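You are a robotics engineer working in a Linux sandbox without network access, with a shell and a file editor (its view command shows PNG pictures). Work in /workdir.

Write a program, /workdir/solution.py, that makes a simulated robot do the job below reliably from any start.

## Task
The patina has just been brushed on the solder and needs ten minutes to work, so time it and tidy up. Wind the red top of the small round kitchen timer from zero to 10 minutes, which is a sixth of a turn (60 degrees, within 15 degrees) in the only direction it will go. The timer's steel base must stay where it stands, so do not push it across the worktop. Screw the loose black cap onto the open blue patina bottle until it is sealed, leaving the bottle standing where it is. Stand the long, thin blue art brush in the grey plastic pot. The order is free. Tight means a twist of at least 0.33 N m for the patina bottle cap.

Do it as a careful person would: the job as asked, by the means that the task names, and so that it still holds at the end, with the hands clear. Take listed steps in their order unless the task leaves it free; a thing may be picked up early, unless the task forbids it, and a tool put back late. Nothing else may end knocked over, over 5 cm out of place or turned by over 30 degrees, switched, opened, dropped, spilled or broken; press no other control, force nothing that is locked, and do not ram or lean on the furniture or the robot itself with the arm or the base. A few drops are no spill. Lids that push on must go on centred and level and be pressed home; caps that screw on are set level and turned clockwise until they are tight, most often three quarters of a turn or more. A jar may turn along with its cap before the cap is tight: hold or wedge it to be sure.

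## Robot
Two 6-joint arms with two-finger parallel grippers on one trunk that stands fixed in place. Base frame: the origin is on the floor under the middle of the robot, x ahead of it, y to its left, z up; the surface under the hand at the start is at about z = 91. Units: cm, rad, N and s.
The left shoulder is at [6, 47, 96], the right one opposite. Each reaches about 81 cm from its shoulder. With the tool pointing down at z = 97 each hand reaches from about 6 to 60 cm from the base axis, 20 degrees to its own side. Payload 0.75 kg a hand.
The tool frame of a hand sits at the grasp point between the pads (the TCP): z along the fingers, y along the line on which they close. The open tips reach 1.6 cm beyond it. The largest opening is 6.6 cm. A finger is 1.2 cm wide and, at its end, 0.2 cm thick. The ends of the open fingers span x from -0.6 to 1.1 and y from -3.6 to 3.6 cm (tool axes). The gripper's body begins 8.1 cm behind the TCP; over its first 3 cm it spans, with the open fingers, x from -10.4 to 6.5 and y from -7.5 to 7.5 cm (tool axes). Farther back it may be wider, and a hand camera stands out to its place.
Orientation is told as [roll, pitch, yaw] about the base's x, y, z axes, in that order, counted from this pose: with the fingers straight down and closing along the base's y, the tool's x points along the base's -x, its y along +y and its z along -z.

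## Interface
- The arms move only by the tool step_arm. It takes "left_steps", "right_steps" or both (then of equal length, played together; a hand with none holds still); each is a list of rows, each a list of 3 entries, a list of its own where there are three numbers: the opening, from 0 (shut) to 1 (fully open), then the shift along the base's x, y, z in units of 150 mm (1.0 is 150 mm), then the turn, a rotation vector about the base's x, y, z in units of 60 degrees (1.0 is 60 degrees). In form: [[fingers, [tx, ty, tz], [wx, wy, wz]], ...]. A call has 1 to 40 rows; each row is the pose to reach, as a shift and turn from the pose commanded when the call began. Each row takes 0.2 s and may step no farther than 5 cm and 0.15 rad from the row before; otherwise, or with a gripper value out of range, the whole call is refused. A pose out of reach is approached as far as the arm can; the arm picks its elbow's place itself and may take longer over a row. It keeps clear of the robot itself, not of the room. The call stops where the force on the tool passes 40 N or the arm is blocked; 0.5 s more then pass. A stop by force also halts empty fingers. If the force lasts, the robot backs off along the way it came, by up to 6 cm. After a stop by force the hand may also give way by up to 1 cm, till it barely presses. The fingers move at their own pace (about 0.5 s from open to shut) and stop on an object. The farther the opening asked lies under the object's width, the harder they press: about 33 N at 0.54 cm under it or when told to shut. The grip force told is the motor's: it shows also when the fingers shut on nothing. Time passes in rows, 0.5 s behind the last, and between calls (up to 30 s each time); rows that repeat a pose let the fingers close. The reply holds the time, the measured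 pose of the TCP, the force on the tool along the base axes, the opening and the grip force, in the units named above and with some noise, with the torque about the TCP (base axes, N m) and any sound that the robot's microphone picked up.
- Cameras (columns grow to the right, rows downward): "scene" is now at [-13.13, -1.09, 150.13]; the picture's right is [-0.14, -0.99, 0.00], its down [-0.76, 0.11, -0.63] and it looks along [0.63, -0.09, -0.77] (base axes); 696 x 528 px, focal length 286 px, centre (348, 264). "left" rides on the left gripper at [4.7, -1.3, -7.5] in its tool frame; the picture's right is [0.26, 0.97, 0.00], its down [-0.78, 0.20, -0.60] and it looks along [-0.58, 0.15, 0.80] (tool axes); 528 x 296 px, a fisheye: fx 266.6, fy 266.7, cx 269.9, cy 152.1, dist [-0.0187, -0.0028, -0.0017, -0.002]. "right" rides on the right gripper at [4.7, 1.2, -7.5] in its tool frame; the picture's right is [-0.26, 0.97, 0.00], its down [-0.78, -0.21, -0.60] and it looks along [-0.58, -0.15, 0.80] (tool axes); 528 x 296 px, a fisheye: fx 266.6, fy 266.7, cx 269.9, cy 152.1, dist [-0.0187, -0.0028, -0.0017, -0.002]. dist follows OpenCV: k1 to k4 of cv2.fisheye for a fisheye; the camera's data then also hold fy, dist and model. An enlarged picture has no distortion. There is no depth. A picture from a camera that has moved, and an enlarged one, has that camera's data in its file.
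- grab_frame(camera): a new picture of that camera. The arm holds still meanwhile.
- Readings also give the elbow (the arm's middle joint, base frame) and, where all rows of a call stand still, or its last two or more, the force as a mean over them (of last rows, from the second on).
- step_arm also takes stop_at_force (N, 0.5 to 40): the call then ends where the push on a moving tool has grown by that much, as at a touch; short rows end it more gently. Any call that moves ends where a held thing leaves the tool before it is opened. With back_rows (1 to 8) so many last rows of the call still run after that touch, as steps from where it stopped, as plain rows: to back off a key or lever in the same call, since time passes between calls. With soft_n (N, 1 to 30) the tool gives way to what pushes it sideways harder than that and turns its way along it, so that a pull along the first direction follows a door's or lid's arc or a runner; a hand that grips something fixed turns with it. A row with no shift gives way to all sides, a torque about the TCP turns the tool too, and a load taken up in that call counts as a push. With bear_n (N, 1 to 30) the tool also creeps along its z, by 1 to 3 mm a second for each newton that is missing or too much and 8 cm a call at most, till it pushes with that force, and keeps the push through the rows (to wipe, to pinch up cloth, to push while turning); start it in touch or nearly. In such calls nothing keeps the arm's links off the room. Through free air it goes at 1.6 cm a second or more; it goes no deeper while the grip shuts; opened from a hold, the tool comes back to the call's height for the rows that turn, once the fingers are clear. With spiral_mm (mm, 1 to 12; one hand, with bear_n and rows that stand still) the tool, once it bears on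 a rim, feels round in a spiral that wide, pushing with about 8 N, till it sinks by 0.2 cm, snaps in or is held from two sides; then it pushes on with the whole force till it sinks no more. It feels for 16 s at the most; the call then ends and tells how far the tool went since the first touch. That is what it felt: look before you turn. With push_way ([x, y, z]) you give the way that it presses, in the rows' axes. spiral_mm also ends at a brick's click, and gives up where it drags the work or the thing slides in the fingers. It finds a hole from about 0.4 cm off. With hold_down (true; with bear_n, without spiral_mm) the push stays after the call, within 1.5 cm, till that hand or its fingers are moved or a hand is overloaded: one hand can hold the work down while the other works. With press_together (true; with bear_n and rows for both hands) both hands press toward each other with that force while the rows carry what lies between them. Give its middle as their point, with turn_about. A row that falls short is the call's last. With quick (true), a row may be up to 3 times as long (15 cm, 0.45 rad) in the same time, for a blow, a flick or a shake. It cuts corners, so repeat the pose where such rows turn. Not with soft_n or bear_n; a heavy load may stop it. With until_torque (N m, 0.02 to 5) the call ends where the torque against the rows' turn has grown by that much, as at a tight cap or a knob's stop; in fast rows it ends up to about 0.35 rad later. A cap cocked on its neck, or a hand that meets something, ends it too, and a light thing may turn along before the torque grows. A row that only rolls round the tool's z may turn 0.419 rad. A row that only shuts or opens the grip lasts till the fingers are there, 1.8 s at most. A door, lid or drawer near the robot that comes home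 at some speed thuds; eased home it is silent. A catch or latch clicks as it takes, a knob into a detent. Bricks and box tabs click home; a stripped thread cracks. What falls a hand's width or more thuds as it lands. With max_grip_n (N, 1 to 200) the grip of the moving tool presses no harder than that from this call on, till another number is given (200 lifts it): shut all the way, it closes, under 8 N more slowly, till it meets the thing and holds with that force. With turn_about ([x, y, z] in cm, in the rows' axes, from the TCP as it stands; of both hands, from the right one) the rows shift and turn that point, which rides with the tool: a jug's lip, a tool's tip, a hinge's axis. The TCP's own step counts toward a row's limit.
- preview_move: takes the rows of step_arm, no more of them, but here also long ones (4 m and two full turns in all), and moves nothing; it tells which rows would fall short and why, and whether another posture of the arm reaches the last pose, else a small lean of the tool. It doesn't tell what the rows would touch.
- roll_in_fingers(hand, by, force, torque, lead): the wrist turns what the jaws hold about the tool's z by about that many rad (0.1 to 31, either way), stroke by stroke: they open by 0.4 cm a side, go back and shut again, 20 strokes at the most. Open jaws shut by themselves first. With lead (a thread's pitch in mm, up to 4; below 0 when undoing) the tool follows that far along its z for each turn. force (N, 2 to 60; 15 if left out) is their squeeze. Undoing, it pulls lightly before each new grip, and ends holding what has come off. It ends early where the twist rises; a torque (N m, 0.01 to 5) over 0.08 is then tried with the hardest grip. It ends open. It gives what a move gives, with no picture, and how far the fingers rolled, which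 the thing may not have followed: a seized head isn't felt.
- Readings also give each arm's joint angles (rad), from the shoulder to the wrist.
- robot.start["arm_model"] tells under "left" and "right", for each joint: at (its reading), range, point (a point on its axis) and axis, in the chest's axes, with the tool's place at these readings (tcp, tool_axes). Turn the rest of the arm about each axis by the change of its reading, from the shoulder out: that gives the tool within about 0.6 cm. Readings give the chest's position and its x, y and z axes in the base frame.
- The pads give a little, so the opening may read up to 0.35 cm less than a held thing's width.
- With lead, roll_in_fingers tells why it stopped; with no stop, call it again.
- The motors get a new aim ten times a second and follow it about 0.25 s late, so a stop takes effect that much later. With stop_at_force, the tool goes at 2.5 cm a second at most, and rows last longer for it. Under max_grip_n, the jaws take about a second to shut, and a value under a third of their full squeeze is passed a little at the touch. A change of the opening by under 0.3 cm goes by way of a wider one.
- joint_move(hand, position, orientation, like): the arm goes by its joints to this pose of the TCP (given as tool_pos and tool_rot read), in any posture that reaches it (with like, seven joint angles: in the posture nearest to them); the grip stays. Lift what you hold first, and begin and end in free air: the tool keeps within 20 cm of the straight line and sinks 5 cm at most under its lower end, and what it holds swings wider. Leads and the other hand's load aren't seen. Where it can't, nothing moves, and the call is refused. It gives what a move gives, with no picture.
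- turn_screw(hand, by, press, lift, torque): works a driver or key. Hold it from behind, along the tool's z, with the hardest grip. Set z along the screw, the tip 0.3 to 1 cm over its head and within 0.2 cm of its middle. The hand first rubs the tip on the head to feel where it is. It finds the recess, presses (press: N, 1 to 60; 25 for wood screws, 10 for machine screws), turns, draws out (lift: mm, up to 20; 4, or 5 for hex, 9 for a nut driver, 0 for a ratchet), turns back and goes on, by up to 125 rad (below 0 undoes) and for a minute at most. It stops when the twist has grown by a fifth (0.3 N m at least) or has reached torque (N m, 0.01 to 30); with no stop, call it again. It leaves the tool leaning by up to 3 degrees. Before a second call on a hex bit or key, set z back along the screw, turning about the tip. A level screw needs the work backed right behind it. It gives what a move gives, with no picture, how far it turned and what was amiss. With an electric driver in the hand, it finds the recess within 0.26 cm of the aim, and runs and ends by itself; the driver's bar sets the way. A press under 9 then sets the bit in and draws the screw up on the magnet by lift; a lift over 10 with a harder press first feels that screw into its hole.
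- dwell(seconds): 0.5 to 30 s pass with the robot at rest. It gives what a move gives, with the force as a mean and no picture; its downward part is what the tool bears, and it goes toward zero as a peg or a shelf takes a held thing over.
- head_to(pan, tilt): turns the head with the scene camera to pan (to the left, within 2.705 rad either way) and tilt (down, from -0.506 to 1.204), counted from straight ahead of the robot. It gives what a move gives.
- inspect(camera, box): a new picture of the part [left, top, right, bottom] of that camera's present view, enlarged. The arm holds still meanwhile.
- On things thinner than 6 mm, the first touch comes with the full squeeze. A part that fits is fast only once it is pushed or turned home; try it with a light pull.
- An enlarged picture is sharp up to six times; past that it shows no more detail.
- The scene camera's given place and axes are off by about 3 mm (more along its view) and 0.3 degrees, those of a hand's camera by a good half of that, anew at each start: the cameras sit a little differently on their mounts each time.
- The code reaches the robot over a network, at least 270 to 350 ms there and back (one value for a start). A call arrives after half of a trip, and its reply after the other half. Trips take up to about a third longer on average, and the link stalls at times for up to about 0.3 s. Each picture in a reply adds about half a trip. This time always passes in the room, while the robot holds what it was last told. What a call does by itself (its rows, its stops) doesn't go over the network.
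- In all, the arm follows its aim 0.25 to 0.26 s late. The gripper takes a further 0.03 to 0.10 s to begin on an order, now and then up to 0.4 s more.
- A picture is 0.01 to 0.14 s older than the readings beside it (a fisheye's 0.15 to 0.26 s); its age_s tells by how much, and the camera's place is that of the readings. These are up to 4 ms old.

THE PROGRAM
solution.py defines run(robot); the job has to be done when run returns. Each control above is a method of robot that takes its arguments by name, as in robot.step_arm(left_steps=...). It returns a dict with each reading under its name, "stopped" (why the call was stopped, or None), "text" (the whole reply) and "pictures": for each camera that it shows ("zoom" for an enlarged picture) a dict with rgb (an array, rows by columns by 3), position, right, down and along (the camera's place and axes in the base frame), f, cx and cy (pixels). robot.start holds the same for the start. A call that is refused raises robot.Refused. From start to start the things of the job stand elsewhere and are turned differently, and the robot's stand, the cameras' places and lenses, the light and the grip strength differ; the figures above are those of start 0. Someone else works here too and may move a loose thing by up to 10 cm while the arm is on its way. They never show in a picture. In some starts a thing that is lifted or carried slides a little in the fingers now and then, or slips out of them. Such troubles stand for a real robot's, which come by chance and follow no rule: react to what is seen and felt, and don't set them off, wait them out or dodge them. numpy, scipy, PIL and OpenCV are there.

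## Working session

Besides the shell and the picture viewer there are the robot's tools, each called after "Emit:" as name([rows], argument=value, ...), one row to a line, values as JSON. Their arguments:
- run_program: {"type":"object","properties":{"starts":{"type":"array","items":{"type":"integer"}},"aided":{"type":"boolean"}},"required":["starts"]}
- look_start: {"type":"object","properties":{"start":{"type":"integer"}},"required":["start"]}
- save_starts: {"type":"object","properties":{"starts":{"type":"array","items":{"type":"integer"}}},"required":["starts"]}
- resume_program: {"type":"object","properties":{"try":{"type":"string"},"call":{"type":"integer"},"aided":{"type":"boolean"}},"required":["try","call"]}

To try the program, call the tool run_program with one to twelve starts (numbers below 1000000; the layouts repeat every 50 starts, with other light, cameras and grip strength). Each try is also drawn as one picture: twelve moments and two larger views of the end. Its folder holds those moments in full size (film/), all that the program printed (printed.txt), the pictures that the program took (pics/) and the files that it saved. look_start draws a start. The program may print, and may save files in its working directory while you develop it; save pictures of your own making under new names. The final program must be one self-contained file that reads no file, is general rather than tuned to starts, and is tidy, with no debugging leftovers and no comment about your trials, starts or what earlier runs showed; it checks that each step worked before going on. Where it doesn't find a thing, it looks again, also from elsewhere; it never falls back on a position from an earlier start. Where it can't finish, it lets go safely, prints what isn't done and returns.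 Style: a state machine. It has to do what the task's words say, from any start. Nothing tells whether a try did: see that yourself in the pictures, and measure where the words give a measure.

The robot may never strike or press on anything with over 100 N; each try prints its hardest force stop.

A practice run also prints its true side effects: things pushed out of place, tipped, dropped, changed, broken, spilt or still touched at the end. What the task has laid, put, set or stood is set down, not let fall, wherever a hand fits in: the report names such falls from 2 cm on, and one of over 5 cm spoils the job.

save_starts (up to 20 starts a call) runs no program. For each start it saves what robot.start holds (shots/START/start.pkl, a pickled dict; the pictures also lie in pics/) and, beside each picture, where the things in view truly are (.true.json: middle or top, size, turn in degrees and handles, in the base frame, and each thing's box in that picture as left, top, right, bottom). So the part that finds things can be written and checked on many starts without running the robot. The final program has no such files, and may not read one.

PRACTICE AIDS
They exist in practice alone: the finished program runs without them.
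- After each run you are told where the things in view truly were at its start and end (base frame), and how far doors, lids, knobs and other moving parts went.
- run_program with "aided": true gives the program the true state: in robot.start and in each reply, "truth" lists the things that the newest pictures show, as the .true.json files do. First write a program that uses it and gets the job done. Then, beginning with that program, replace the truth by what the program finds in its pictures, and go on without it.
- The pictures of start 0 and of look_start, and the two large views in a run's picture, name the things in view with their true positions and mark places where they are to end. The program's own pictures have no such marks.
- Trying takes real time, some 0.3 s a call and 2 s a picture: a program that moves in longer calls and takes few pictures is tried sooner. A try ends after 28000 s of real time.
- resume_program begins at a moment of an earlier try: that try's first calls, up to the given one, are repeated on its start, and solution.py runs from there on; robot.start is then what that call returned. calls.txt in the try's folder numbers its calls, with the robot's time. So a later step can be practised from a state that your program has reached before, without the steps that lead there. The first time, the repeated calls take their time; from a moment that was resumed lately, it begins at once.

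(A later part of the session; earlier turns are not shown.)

```bash
cd /workdir && wc -l src/*.py && cat src/tracing.py && cat src/job.py
```

```text
  331 src/arm.py
  168 src/cam.py
  148 src/geo.py
  627 src/job.py
  188 src/plan.py
  308 src/things.py
   43 src/tracing.py
 1813 total
import numpy as np, os, pickle, re
np.set_printoptions(precision=2,suppress=True,linewidth=250,legacy='1.25')
STATE={'n':0,'t':0,'f':None,'truth':None,'last':{}}
def fmt(x):
    if isinstance(x,(float,np.floating)): return '%.2f'%x
    if isinstance(x,np.ndarray) and x.ndim==0: return '%.2f'%x
    if isinstance(x,np.ndarray): return '['+' '.join(('%.2f'%v).rstrip('0').rstrip('.') if x.dtype.kind=='f' else str(v) for v in x.ravel())+']'
    if isinstance(x,(list,tuple)): return '('+' '.join(fmt(v) for v in x)+')'
    if isinstance(x,dict): return '{'+' '.join(k+':'+fmt(v) for k,v in x.items())+'}'
    return str(x)
def trace(*a):
    if 'runs' not in os.getcwd(): return
    if STATE['f'] is None: STATE['f']=open('trace.txt','w',buffering=1)
    print('%d %.0f'%(STATE['n'],STATE['t']),*[fmt(x) for x in a],file=STATE['f'])
KNOWN=('t:','left_','right_','chest','head pan','left joints','right joints','taken')
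def trace_call(rig,name,args,reply):
    STATE['n']+=1; STATE['t']=reply.get('t',STATE['t'])
    if 'truth' in reply:
        STATE['truth']=reply['truth']
        for t in reply['truth']:
            if 'centre' in t and t['name']!='cotton bud':
                old=STATE['last'].get(t['name']); STATE['last'][t['name']]=t
                if old and np.linalg.norm(np.subtract(old['centre'],t['centre']))>0.8 and min(np.linalg.norm(np.subtract(rig.readings[h+'_tool_pos'],t['centre'])) for h in('left','right'))>9:
                    trace('MOVED',t['name'],np.array(old['centre']),np.array(t['centre']),old.get('yaw'),t.get('yaw'),t.get('tilt'))
    extra=[l for l in reply['text'].split('\n') if not l.startswith(KNOWN) and 'times; it has' not in l]
    if extra or reply.get('stopped'): trace('  !',name,extra or reply.get('stopped'))
def truth(*names):
    out=[]
    for t in STATE['truth'] or []:
        if t['name'] in names and 'centre' in t: out.append((t['name'].split()[-1],np.array(t['centre']+[t.get('yaw',t.get('now')),t.get('tilt') or 0],float)))
    return out
def screwed():
    T={t['name']:t for t in STATE['truth'] or []}
    if 'patina bottle' in T and 'patina bottle cap' in T:
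        b,c=T['patina bottle'],T['patina bottle cap']
        d=np.subtract(c['centre'],b['centre'])
        if d[2]>8 or 'rel0' not in STATE: STATE['rel0']=b['yaw']-c['yaw']
        return 'rel',int((b['yaw']-c['yaw']-STATE['rel0'])%360),d+(0,0,7.4),'b',np.array(b['centre']+[b['yaw'],b['tilt']],float)
def trace_follow(arm,path,sense,press,hold,stopped):
    if 'runs' not in os.getcwd(): return
    trace('   glide',arm.hand,np.round((arm.joints-path[-1])*1000).astype(int),sense.astype(int),arm.pose.p-arm.pose_at(path[-1]).p,'F',arm.reading('ft_force'))
    with open('follow.pkl','ab') as f:
        pickle.dump(dict(hand=arm.hand,path=np.array(path),sense=sense,press=press,hold=hold,stopped=stopped,q=arm.joints,aim=(arm.aim.p,arm.aim.R),F=arm.reading('ft_force'),M=arm.reading('moment'),fr=arm.friction.copy(),w=arm.width,op=arm.opening),f)
from plan import *  # DEV

# ---------------------------------------------------------------- keeping track of the things

LOOKS = {"timer": [TIMER], "pot": [POT], "bottle": [OPEN_BOTTLE, CAPPED_BOTTLE], "cap": [CAP]}
LEAST_OUTLINE = {"timer": 0.6, "pot": 0.5, "bottle": 0.55, "cap": 0.65}


class Scene:
    """Where the things were last seen."""

    def __init__(self, rig):
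        self.rig = rig
        self.shapes = {}
        self.brush = None

    def place(self, name):
        return self.rig.obstacles[name][0]

    def note(self, name, shape, xy):
        self.shapes[name] = shape
        self.rig.obstacles[name] = (xy, shape.bulk)

    def survey(self):
        """With the arms out of the way, maps the worktop and finds what the head can see on it."""
        rig = self.rig
        for arm in rig.arms.values():
            arm.park()
        if rig.overview is None:
            rig.call("head_to", pan=0.0, tilt=0.8)
        rig.overview = rig.picture("scene")
        views = [rig.close_up(above(xy, 0), 0.28 * rig.overview.focal[0])
                 for xy in ((42, -28), (42, 30), (42, 0), (68, -10), (68, 33))]
        for view in views:
            rig.worktop.add(view)
        self.brush = max(map(find_brush, views), key=lambda found: found[1])[0]
        rig.obstacles, self.shapes = {}, {}
        for name in LOOKS:
            if name != "cap" or self.shapes.get("bottle") is not CAPPED_BOTTLE:
                self.spot(name, rig.overview, rig.close_up)
        if "pot" in self.shapes and stands_in_pot(rig.close_up(above(self.place("pot"), 11)), self.place("pot")):
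            rig.obstacles["brush"] = (self.place("pot"), STANDING_BRUSH)
        trace("survey", {k: v[0] for k, v in rig.obstacles.items()}, self.shapes.get("bottle") is CAPPED_BOTTLE, self.brush and (self.brush.at(11.25), self.brush.axis))  # DEV

    def spot(self, name, view, enlarge, near=None):
        """Looks for a thing by its colour, and makes sure by its outline in an enlarged picture."""
        _, radius, height = LOOKS[name][0].core
        for guess in likely_places(view, LOOKS[name][0], near):
            zoom = enlarge(above(guess, height))
            fits = [(*fit_round(zoom, shape, fit_round(zoom, shape, guess, 1.3 * radius)[0], 0.8), shape)
                    for shape in LOOKS[name]]
            xy, seen, shape = max(fits, key=lambda fit: fit[1])
            trace("   spot", name, guess, xy, [round(fit[1], 2) for fit in fits])  # DEV
            if seen > LEAST_OUTLINE[name]:
                self.note(name, shape, xy)
                return True
        return False

    def hand_views(self, first):
        """Pictures from the hands: behind one thing that may hide others from the head, then all over."""
        rig = self.rig
        spots = [np.array(xy, float) for xy in product((36, 55), (-30, -8, 14, 36))]
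        if first in rig.obstacles:
            behind = rig.overview.on_plane(rig.overview.project(above(self.place(first), 8)))[:2]
            spots = sorted(spots + [behind], key=lambda xy: np.linalg.norm(xy - behind))
        for xy in spots:
            arm = rig.arms["left" if xy[1] > 0 else "right"]
            rig.arms[OTHER[arm.hand]].park()
            plan = plan_look(arm, xy)
            if plan:
                arm.fly_over(plan.path[0])
                arm.ease_to(plan.path[0])
                yield arm, arm.look()

    def find(self, name):
        if name in self.shapes:
            return self.place(name)
        for arm, view in self.hand_views("bottle"):
            if self.spot(name, view, lambda point: arm.zoom(view, point)):
                return self.place(name)
        raise Setback(f"the {name} was not found")

    def find_brush(self):
        if self.brush is None:
            self.brush = next(filter(None, (find_brush(view)[0] for _, view in self.hand_views("pot"))), None)
        if self.brush is None:
            raise Setback("the brush was not found")
        return self.brush

    def check_unmoved(self):
        """Makes sure from the head that no thing has turned up somewhere else."""
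        view = self.rig.picture("scene")
        for name, shape in list(self.shapes.items()):
            old = self.place(name)
            if colour_patch(view, shape, old[None, None])[0, 0] < 0.45:
                moved = self.spot(name, view, self.rig.close_up, old) and np.linalg.norm(self.place(name) - old) > 1.5
                if moved:
                    raise Moved(f"the {name} has moved")
                self.note(name, shape, old)

    def sight(self, view, name, least=0.45):
        """A thing's exact place, from a close view that shows at least this share of its outline."""
        xy, seen = fit_round(view, self.shapes[name], self.place(name))
        trace("   sight", name, xy - self.place(name), seen)  # DEV
        if seen < least:
            raise Moved(f"the {name} is not where it was")
        self.note(name, self.shapes[name], xy)
        return xy


class HeldCap:
    """How the cap sits in the fingers, in the tool's frame, as the hand's camera measures it."""

    def __init__(self, arm, xy):
        self.arm = arm
        self.fit = arm.pose.inv() @ Pose(above(xy, 0), np.eye(3))
        self.depth_scale = 1.0

    @property
    def middle(self):
        camera = self.arm.mount.p
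        return camera + self.depth_scale * (self.fit(CAP_ON_TABLE * EZ) - camera)

    @property
    def height(self):
        return self.arm.pose(self.middle)[2] - TABLE_Z

    @property
    def tilt(self):
        """The hand's tilt at which the cap is level."""
        return np.arctan2(-self.fit.R[0, 2], -self.fit.R[2, 2])

    def carried_to(self, xy, height, yaw):
        axes = tool_axes(yaw, self.tilt)
        return Pose(above(xy, height) - axes @ self.middle, axes)

    def measure(self, view, resting_at=None):
        """Fits the cap anew. Its size tells its distance only roughly; a known height tells it exactly."""
        arm = self.arm
        tool = view.pose @ arm.mount.inv()
        zoom = arm.zoom(view, tool(self.middle), 100)
        zoom.pose = tool.inv() @ zoom.pose
        swivelled = fit_held_cap(zoom, self.fit, 0.2)[0]
        self.fit, seen = fit_held_cap(zoom, swivelled if swivelled.gap(self.fit)[1] > 0.065 else self.fit, 0.0)
        if seen < 0.55 or arm.width < 2.6:
            raise Setback("the cap is not properly in the fingers")
        if resting_at is not None:
            eye = view.pose.p[2]
            self.depth_scale = (eye - TABLE_Z - resting_at) / (eye - tool(self.fit(CAP_ON_TABLE * EZ))[2])
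        trace("held", self.middle, self.depth_scale, np.degrees(self.tilt), seen, arm.width)  # DEV


# ---------------------------------------------------------------- the job

STANDING_BRUSH = [(10.0, 21.5)]
THREAD_LEAD = 0.3 / (2 * np.pi)
SEALING_TWIST = 0.33
SEATING_OFFSETS = [(0, 0), (0, 0), (0, 0), (-0.13, 0), (0.13, 0), (0, 0.12), (0, -0.12), (-0.26, 0), (0.26, 0)]
CALIBRATION_LOOKS = [(0.0, (40, 22)), (0.8, (50, 0))]
TEN_MINUTES = np.radians(60.0)
RUN_DOWN = np.radians(0.1)
TRIES = 5


class State(Enum):
    SURVEY = auto()
    PICK_CAP = auto()
    SEAT_CAP = auto()
    HOLD_BOTTLE = auto()
    FETCH_BOTTLE = auto()
    TIGHTEN_CAP = auto()
    RETURN_BOTTLE = auto()
    PICK_BRUSH = auto()
    FETCH_BRUSH = auto()
    STAND_BRUSH = auto()
    WIND_TIMER = auto()
    LOOK_AGAIN = auto()
    LET_GO = auto()
    DONE = auto()


def needed(plan, purpose):
    if plan is None:
        raise Setback(f"no way was found to {purpose}")
    trace("plan", purpose, plan.arm.hand, plan.cost, plan.path[0], "tilt", np.arccos(-plan.poses[0].R[2, 2]), {k: round(v, 2) for k, v in plan.__dict__.items() if isinstance(v, float)})  # DEV
    return plan


class Job:
    """The state machine. Each state is a method that returns the next state or raises a Setback."""

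    def __init__(self, robot):
        self.rig = Rig(robot)
        self.scene = Scene(self.rig)
        self.left, self.right = self.rig.arms["left"], self.rig.arms["right"]
        self.chore = None
        self.setbacks = {chore: [] for chore in (None, "cap", "bottle", "brush", "timer")}
        self.sealed = False
        self.bottle_home = None
        self.held_cap = self.held_brush = self.picked_up = None
        self.wound, self.wound_at = 0.0, 0.0

    def run(self):
        state = State.SURVEY
        for _ in range(150):
            trace("STATE", state.name)  # DEV
            if state is State.DONE:
                break
            try:
                state = getattr(self, state.name.lower())()
            except Setback as setback:
                print(f"{state.name}: {setback}")
                trace("SETBACK", state.name, setback)  # DEV
                self.setbacks[self.chore].append(setback)
                state = State.LOOK_AGAIN if self.picked_up and isinstance(setback, Moved) else State.LET_GO
        for chore in self.left_to_do():
            print(f"Not done: {chore}")

    # ------------------------------------------------------------ deciding

    def timer_reading(self):
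        return max(self.wound - RUN_DOWN * (self.rig.readings["t"] - self.wound_at), 0.0)

    def left_to_do(self):
        astray = self.bottle_home is not None
        undone = {"cap": not self.sealed, "bottle": astray, "brush": "brush" not in self.rig.obstacles,
                  "timer": self.timer_reading() < TEN_MINUTES - np.radians(10)}
        return [chore for chore in undone if undone[chore]]

    def survey(self):
        self.chore = None
        if len(self.setbacks[None]) >= TRIES:
            return State.DONE
        self.scene.survey()
        chores = [chore for chore in self.left_to_do() if len(self.setbacks[chore]) < TRIES]
        if chores == ["brush", "timer"] and not self.timer_can_wait():
            chores.reverse()
        if not chores:
            return State.DONE
        self.chore = chores[0]
        if self.chore == "cap":
            self.scene.find("bottle")
            return State.HOLD_BOTTLE if self.scene.shapes["bottle"] is CAPPED_BOTTLE else State.PICK_CAP
        return {"bottle": State.RETURN_BOTTLE, "brush": State.PICK_BRUSH, "timer": State.WIND_TIMER}[self.chore]

    def timer_can_wait(self):
        """The timer is best wound last, as it runs down, unless the standing brush would be in the way."""
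        if self.timer_reading() > TEN_MINUTES * 0.6 or not {"pot", "timer"} <= set(self.scene.shapes):
            return True
        at_once = cost_of(self.winding_plan(TEN_MINUTES))
        with self.rig.supposing("brush", self.scene.place("pot"), STANDING_BRUSH):
            return cost_of(self.winding_plan(TEN_MINUTES)) <= at_once + 1.0

    def look_again(self):
        """Still carrying the cap or the brush, draws back and finds where the bottle or the pot now stands."""
        plan, scene = self.picked_up, self.scene
        name, onward = ("bottle", State.SEAT_CAP) if self.chore == "cap" else ("pot", State.STAND_BRUSH)
        plan.arm.withdraw()
        plan.arm.fly_over(plan.path[0])
        found = scene.spot(name, self.rig.picture("scene"), self.rig.close_up, scene.place(name))
        return onward if found and len(self.setbacks[self.chore]) < TRIES else State.LET_GO

    def put_back(self, pick):
        """Lowers what is carried onto the free bit of worktop that is nearest to where it came from."""
        arm, plans = pick.arm, []
        for distance, angle in product((0, 3, 6, 10), np.arange(8) * np.pi / 4):
            poses = [pose.shifted(distance * heading(angle) + 0.1 * EZ) for pose in pick.poses]
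            load = np.column_stack([poses[1](arm.load[:, :3]), arm.load[:, 3]])
            if all(post_gap(load, xy, *bulk[0]) > -0.5 for xy, bulk in self.rig.obstacles.values()):
                plans.append(Plan(distance * (2 - self.rig.worktop.bare(load)), poses))
        plan = needed(best_plan(arm, plans, arm.width + 2.0), "put it back")
< truncated lines 324-387 >
... = HeldCap(arm, scene.place("cap"))
        self.squeeze(arm, "cap", 3.1)
        self.held_cap.measure(arm.look(), CAP_ON_TABLE)
        del scene.shapes["cap"], self.rig.obstacles["cap"]
        self.picked_up, arm.load = plan, np.array([[*self.held_cap.middle, 1.8]])
        arm.withdraw()
        return State.SEAT_CAP

    def seat_cap(self):
        """Lowers the cap over the neck, lifting it and aiming anew while it lands on the rim, and starts the thread."""
        arm, scene, cap = self.right, self.scene, self.held_cap
        cap.measure(arm.look())
        plan = needed(plan_screwing(arm, scene.place("bottle"), [cap.tilt]), "set the cap on")
        yaw = np.arctan2(-plan.poses[0].R[0, 1], plan.poses[0].R[1, 1])

        def take_aim(view, resting_at=None):
            cap.measure(view, resting_at)
            return scene.sight(arm.zoom(view, above(scene.place("bottle"), 13.5)), "bottle", 0.28)

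        neck = take_aim(self.approach(plan))
        arm.way_out = 0.6 * HOVER
        arm.glide([cap.carried_to(neck, CAP_ON_RIM + 1.5, yaw)])
        neck = take_aim(arm.look())
        for attempt, (ahead, aside) in enumerate(SEATING_OFFSETS):
            xy = neck + (rot_z(yaw) @ (ahead, aside, 0))[:2]
            arm.settle(cap.carried_to(xy, CAP_ON_RIM + 0.5, yaw), 0.08)
            trace("over", arm.pose(cap.middle) - above(neck, 0), screwed())  # DEV
            seated = cap.carried_to(xy, CAP_SEATED + 0.1, yaw)
            arm.glide([seated], pace=0.2, free=False)
            if cap.height > CAP_SEATED + 0.3:
                arm.glide([seated.turned(min(plan.back, 0.2), xy), seated], swing=0.05, free=False, press=3)
            view = arm.look()
            cap.measure(view)
            trace("lowered", attempt, arm.pose(cap.middle) - above(neck, 0), arm.reading("ft_force"), screwed())  # DEV
            if cap.height < CAP_SEATED + 0.45:
                break
            neck = take_aim(view, CAP_ON_RIM)
            arm.glide([arm.pose.shifted(0.7 * EZ)], pace=0.3, hold=1, free=False)
        else:
            raise Setback("the cap does not go over the neck")
        self.picked_up, arm.load, arm.way_out = None, arm.load[:0], HOVER
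        arm.glide([cap.carried_to(xy, CAP_SEATED, yaw)], free=False, press=7)
        if max(self.strokes(plan, cap.carried_to(xy, cap.height, yaw), xy, 2.5, 9)) > 2:
            raise Setback("the cap jams on the neck")
        arm.relax()
        arm.grip(CAP_OPENING)
        arm.park()
        self.check_capped()
        return State.HOLD_BOTTLE

    def check_capped(self):
        scene = self.scene
        view = self.rig.close_up(above(scene.place("bottle"), 11))
        (_, still_open), (xy, capped) = [fit_round(view, shape, scene.place("bottle")) for shape in LOOKS["bottle"]]
        trace("capped?", xy, still_open, capped)  # DEV
        if capped < max(still_open, 0.45):
            raise Setback("the cap does not show on the bottle")
        scene.note("bottle", CAPPED_BOTTLE, xy)

    def strokes(self, plan, entry, xy, most, press):
        """Turns the gripped cap clockwise by most rad, gripping anew as needed; yields the twist at each step."""
        arm = self.right
        angle = turned = twist = 0.0

        def at(angle):
            return entry.turned(-angle, xy).shifted(-THREAD_LEAD * min(turned, 3.0) * EZ)

        while turned < most - 0.05:
            if angle > plan.onward - 0.04:
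                arm.relax()
                arm.grip(CAP_OPENING)
                back = max(-plan.back, angle - (most - turned) - 0.1, angle - 2.5)
                arm.glide([at(a) for a in np.linspace(angle, back, 8)], swing=0.13)
                arm.settle(at(back), 0.12, 2)
                self.squeeze(arm, "cap", 3.1)
                angle = back
            step = min(0.07 if twist > 0.25 else 0.25, most - turned, plan.onward - angle)
            arm.glide([at(a) for a in np.linspace(angle, angle + step, int(step / 0.065) + 2)[1:]],
                      hold=0, free=False, press=press)
            turned, angle = turned + step, angle + step
            moment, fingers = arm.reading("moment"), arm.read.R[:, 2]
            twist = (moment[2] + moment @ fingers / fingers[2]) / 2
            trace("screw", angle, turned, "twist", twist, moment[2], arm.pose.p - at(angle).p, screwed())  # DEV
            yield twist

    def grip_cap_on_bottle(self, plan):
        axes = plan.poses[0].R
        pose = self.close_in(plan, CAP_OPENING,
                             lambda view: cap_grasp(self.scene.sight(view, "bottle"), CAP_SEATED - 0.1, axes))
        self.squeeze(plan.arm, "cap", 3.1)
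        return pose

    def hold_bottle(self):
        arm, scene = self.left, self.scene
        planned_for = scene.place("bottle")
        if cost_of(plan_hold(arm, planned_for)) > 3.5:
            return State.FETCH_BOTTLE
        for tilt, spot in CALIBRATION_LOOKS:
            look = plan_look(arm, spot, [tilt])
            if look and len(arm.sightings) < 2:
                arm.fly_over(look.path[0])
                arm.look()
        plan = needed(plan_hold(arm, planned_for), "hold the bottle")
        view = self.approach(plan, FULL_OPENING)
        self.check_capped()
        xy, across = scene.place("bottle"), plan.poses[1].R[:2, 1]
        from_hand, seen = fit_round(view, CAPPED_BOTTLE, xy, 0.8)
        trace("side", (from_hand - xy) @ across, seen)  # DEV
        if seen > 0.25:
            xy = xy + (from_hand - xy) @ across * across
        poses = [pose.shifted(above(xy, 0) - above(planned_for, 0)) for pose in plan.poses]
        arm.way_out = HOVER
        arm.glide(poses)
        arm.settle(poses[1], 0.15, 2)
        self.squeeze(arm, "bottle", 5.2, 7)
        self.squeeze(arm, "bottle", 5.2)
        self.check_capped()
        return State.TIGHTEN_CAP

    def tighten_cap(self):
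        plan = needed(plan_screwing(self.right, self.scene.place("bottle")), "turn the cap")
        pose = self.grip_cap_on_bottle(plan)
        twists = np.zeros(0)
        for twist in self.strokes(plan, pose, self.scene.place("bottle"), 9.0, 5):
            twists = np.append(twists, twist)
            if np.sum(twists > 1.5 * SEALING_TWIST) >= 2 or np.sum(twists > 1.25 * SEALING_TWIST) >= 5:
                break
        else:
            raise Setback("the cap turns without getting tight")
        print(f"The cap is tight at {twists.max():.2f} N m")
        self.sealed = True
        self.right.relax()
        self.right.grip(CAP_OPENING)
        self.right.park()
        self.left.grip(FULL_OPENING)
        return State.SURVEY

    def fetch_bottle(self):
        """Brings the capped bottle just far enough for the left hand to hold it; it is put back after."""
        xy = self.scene.place("bottle")
        spots = [xy + distance * heading(angle)[:2]
                 for distance in np.arange(1.5, 20, 1.5) for angle in np.arange(16) * np.pi / 8]
        spots.sort(key=lambda spot: np.linalg.norm(spot - xy) - 12 * self.rig.worktop.bare(circle(spot, 6.0, 0)))
        for spot in spots:
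            with self.rig.supposing("bottle", spot, CAPPED_BOTTLE.bulk):
                will_do = (np.linalg.norm(spot - shoulder("left")[:2]) < 80 and plan_carry(self.right, xy, spot)
                           and cost_of(plan_hold(self.left, spot)) < 2.0)
            if will_do:
                self.bottle_home = xy if self.bottle_home is None else self.bottle_home
                self.carry_bottle(spot)
                return State.HOLD_BOTTLE
        raise Setback("the left hand cannot get at the bottle")

    def return_bottle(self):
        self.scene.find("bottle")
        self.carry_bottle(self.bottle_home)
        self.bottle_home = None
        return State.SURVEY

    def carry_bottle(self, spot):
        arm, scene = self.right, self.scene
        pose = self.grip_cap_on_bottle(needed(plan_carry(arm, scene.place("bottle"), spot), "shift the bottle"))
        xy, lift = scene.place("bottle"), 1.0 * EZ
        arm.glide([pose.shifted(lift)], pace=0.3, free=False)
        view = self.rig.close_up(above(xy, 11))
        view.pose = view.pose.shifted(pose.p - arm.pose.p)
        body = Round(None, [BOTTLE_SHOULDER], None)
        trace("lifted", arm.pose.p - pose.p, fit_round(view, body, xy)[0] - xy, spot - xy)  # DEV
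        if np.linalg.norm(fit_round(view, body, xy)[0] - xy) > 0.55:
            arm.glide([pose], pace=0.3, free=False)
            raise Setback("the bottle does not come up with its cap")
        goal = pose.shifted(above(spot, 0) - above(xy, 0))
        arm.glide([goal.shifted(lift)], pace=0.7, free=False)
        arm.glide([goal], pace=0.3, free=False)
        arm.grip(CAP_OPENING)
        scene.note("bottle", CAPPED_BOTTLE, spot)
        arm.park()
        self.check_capped()

    # ------------------------------------------------------------ the brush

    def grip_brush(self, plan):
        def grasp(view):
            old, (new, shown) = self.scene.brush, find_brush(view)
            trace("   brush", new and (new.at(plan.distance) - old.at(plan.distance), np.cross(old.axis, new.axis)[2]), shown)  # DEV
            if new is None or max(np.linalg.norm(new.at(end) - old.at(end)) for end in (0, HANDLE_LENGTH)) > 2.0:
                raise Moved("the brush is not where it was")
            self.scene.brush = new
            return brush_grasp(new, plan.distance, plan.poses[0].R)

        pose = self.close_in(plan, BRUSH_OPENING, grasp)
        self.held_brush = self.scene.brush.moved(plan.arm.pose.inv())
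        self.squeeze(plan.arm, "brush", 0.85)
        return pose

    def brush_plan(self, brush):
        pot = self.scene.place("pot")
        return plan_brush_pick(self.left, brush, (13.5, 14.5), lambda plan: cost_of(plan_standing(self.left, plan.held, pot)))

    def pick_brush(self):
        self.scene.find("pot")
        plan = self.brush_plan(self.scene.find_brush())
        if cost_of(plan) > 3.5:
            return State.FETCH_BRUSH
        self.grip_brush(needed(plan, "pick up the brush"))
        self.picked_up = plan
        self.left.load = np.column_stack([self.held_brush.at(np.linspace(0, BRUSH_LENGTH, 9)), np.ones(9)])
        self.left.withdraw()
        return State.STAND_BRUSH

    def fetch_brush(self):
        """Draws a brush that lies too far off, or too awkwardly, to where it can be taken properly."""
        arm, brush = self.left, self.scene.brush
        plan = needed(plan_brush_pick(arm, brush, (12.0, 10.0, 8.0, 15.0, 6.0)), "reach the brush")
        pose, line = plan.poses[1], np.linspace(-1, BRUSH_LENGTH, 24)
        options = []
        for distance, way, angle in product((4, 6, 9, 12), np.linspace(-1.2, 1.2, 9), (0, -0.2, 0.2, -0.6, 0.6, -1.2, 1.2)):
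            goal = pose.turned(angle, pose.p).shifted(-distance * heading(bearing("left", pose.p) + way))
            points = plan.held.moved(goal).at(line)
            balls = np.column_stack([points, np.full(len(line), 1.5)])
            if all(post_gap(balls, xy, *bulk[0]) > 0 for xy, bulk in self.rig.obstacles.values()):
                around = np.vstack([points + side * goal.R[:, 1] for side in (-1.5, 0, 1.5)])
                options.append((0.1 * distance + abs(angle) - 3 * self.rig.worktop.bare(around), goal))
        for _, goal in sorted(options, key=lambda option: option[0])[:60]:
            if (best_plan(arm, [Plan(0, [pose, pose.toward(goal, 0.5), goal, hovering(goal)])], BRUSH_OPENING)
                    and cost_of(self.brush_plan(plan.held.moved(goal))) < 2.5):
                pose = self.grip_brush(plan)
                arm.glide([pose.shifted(1.2 * EZ), goal.shifted(1.2 * EZ), goal.shifted(0.1 * EZ)], free=False)
                arm.grip(BRUSH_OPENING)
                return State.SURVEY
        raise Setback("there is no better place for the brush")

    def stand_brush(self):
        arm, pot = self.left, self.scene.place("pot")
        plan = needed(plan_standing(arm, self.held_brush, pot), "stand the brush in the pot")
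        self.approach(plan)
        if arm.width < 0.35:
            raise Setback("the brush has left the fingers")
        held = fit_held_brush(self.rig.close_up(arm.pose(self.held_brush.at(9.0)), 95.0), arm.pose, self.held_brush)
        trace("held brush", self.held_brush.tip, held and held.tip, truth("patina brush"))  # DEV
        held, axes = held or self.held_brush, plan.poses[0].R
        shift = above(self.scene.sight(self.rig.close_up(above(pot, 6)), "pot"), 0) - above(pot, 0)
        poses = [Pose(tip + shift - axes @ held.tip, axes) for tip in plan.tips]
        arm.glide(poses[:1])
        self.picked_up, arm.way_out = None, HOVER
        arm.glide(poses[1:], free=False)
        trace("in", arm.pose.p - poses[-1].p, self.rig.close_up(above(pot, 10), 95.0) and truth("patina brush", "brush pot"))  # DEV
        arm.load = arm.load[:0]
        arm.grip(1.6)
        arm.grip(FULL_OPENING)
        return State.SURVEY

    # ------------------------------------------------------------ the timer

    def winding_plan(self, angle):
        return min((plan_winding(arm, self.scene.place("timer"), angle) for arm in (self.left, self.right)), key=cost_of)

    def read_dial(self):
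        view = self.rig.close_up(above(self.scene.place("timer"), 4))
        xy, seen = fit_round(view, TIMER, self.scene.place("timer"))
        return Dial(view, xy) if seen > 0.7 else None

    def wind_timer(self):
        """Turns the top while bearing down on it, so that the worktop holds the base still."""
        scene = self.scene
        scene.find("timer")
        angle = TEN_MINUTES + np.radians(3 if "brush" in self.rig.obstacles else 6) - self.timer_reading()
        plan = needed(self.winding_plan(angle) or self.winding_plan(angle / 2), "wind the timer")
        arm, before = plan.arm, self.read_dial()
        pose = self.close_in(plan, FULL_OPENING, lambda view: timer_grasp(scene.sight(view, "timer"), plan.poses[0].R))
        self.squeeze(arm, "timer", 6.2)
        pose = pose.shifted((arm.pose.p - pose.p) * EZ)
        start = arm.pose
        arc = [pose.turned(-share * plan.angle, scene.place("timer")) for share in np.linspace(0, 1, 16)]
        arm.glide(arc[:1], free=False, press=9)
        try:
            arm.glide(arc, hold=1, free=False, press=9)
        finally:
            turned = -rotvec(arm.pose.R @ start.R.T)[2]
            self.wound, self.wound_at = self.timer_reading() + turned, self.rig.readings["t"]
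        trace("wound", np.degrees(turned), arm.reading("ft_force"), arm.pose.p - arc[-1].p)  # DEV
        arm.glide(arc[-1:], hold=0, free=False)
        arm.grip(FULL_OPENING)
        arm.park()
        after = self.read_dial()
        if before and after:
            self.wound += after.turn_since(before, turned) - turned
        trace("dial", np.degrees(self.wound), truth("timer dial", "kitchen timer"))  # DEV
        return State.SURVEY


def run(robot):
    Job(robot).run()
```

```bash
cd /workdir && sed -n 272,350p src/job.py
```

```text
        arm.withdraw()
        arm.fly_over(plan.path[0])
        arm.ease_to(plan.path[0])
        arm.look()
        arm.way_out = HOVER
        arm.glide(plan.poses, free=False)

    def let_go(self):
        """After a setback: puts back what is carried, opens the hands and backs them off."""
        pick, self.picked_up = self.picked_up, None
        if pick and pick.arm.width > 0.35:
            with suppress(Setback):
                self.put_back(pick)
        for arm in (self.right, self.left):
            with suppress(Setback):
                arm.load = arm.load[:0]
                if arm.opening == 0:
                    arm.grip(min(arm.width + 2.0, FULL_OPENING))
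                arm.park()
        return State.SURVEY

    # ------------------------------------------------------------ taking hold

    def approach(self, plan, opening=None):
        """Brings the hand to the plan's first pose and gives its picture from there."""
        arm = plan.arm
        if opening is not None and opening != arm.opening:
            arm.grip(opening)
        arm.fly_over(plan.path[0])
        arm.look()
        self.scene.check_unmoved()
        arm.ease_to(arm.posture_near(plan.poses[0], plan.path[0]))
        return arm.look()

    def close_in(self, plan, opening, grasp):
        """Brings the fingers round a thing, looking on the way; grasp(view) is the pose to end in."""
        arm = plan.arm
        goal = grasp(self.approach(plan, opening))
        arm.way_out = HOVER
        arm.settle(Pose(goal(0.55 * HOVER), goal.R), 0.15, 3)
        goal = grasp(arm.look())
        arm.glide([goal], pace=0.6, free=False)
        arm.settle(goal, 0.15, 2)
        trace("closed in", arm.pose.p - goal.p)  # DEV
        if arm.pose.gap(goal)[0] > 0.45:
            raise Setback("the fingers did not get round the thing")
        return goal

    @staticmethod
    def squeeze(arm, name, width, force=200):
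        arm.grip(0, force)
        trace("squeeze", name, arm.width, arm.reading("grip_force"))  # DEV
        if not width - 0.5 < arm.width < width + 0.35:
            raise Setback(f"the fingers closed to {arm.width:.1f} cm, not on the {name}")

    # ------------------------------------------------------------ the cap

    def pick_cap(self):
        arm, scene = self.right, self.scene
        cap = scene.find("cap")
        plan = needed(plan_cap_pick(arm, cap, scene.place("bottle")), "pick up the cap")
        axes = plan.poses[0].R
        self.close_in(plan, CAP_OPENING, lambda view: cap_grasp(scene.sight(view, "cap"), CAP_ON_TABLE, axes))
        self.held_cap = HeldCap(arm, scene.place("cap"))
        self.squeeze(arm, "cap", 3.1)
        self.held_cap.measure(arm.look(), CAP_ON_TABLE)
        del scene.shapes["cap"], self.rig.obstacles["cap"]
        self.picked_up, arm.load = plan, np.array([[*self.held_cap.middle, 1.8]])
        arm.withdraw()
        return State.SEAT_CAP

    def seat_cap(self):
        """Lowers the cap over the neck, lifting it and aiming anew while it lands on the rim, and starts the thread."""
        arm, scene, cap = self.right, self.scene, self.held_cap
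        cap.measure(arm.look())
        plan = needed(plan_screwing(arm, scene.place("bottle"), [cap.tilt]), "set the cap on")
        yaw = np.arctan2(-plan.poses[0].R[0, 1], plan.poses[0].R[1, 1])

        def take_aim(view, resting_at=None):
```

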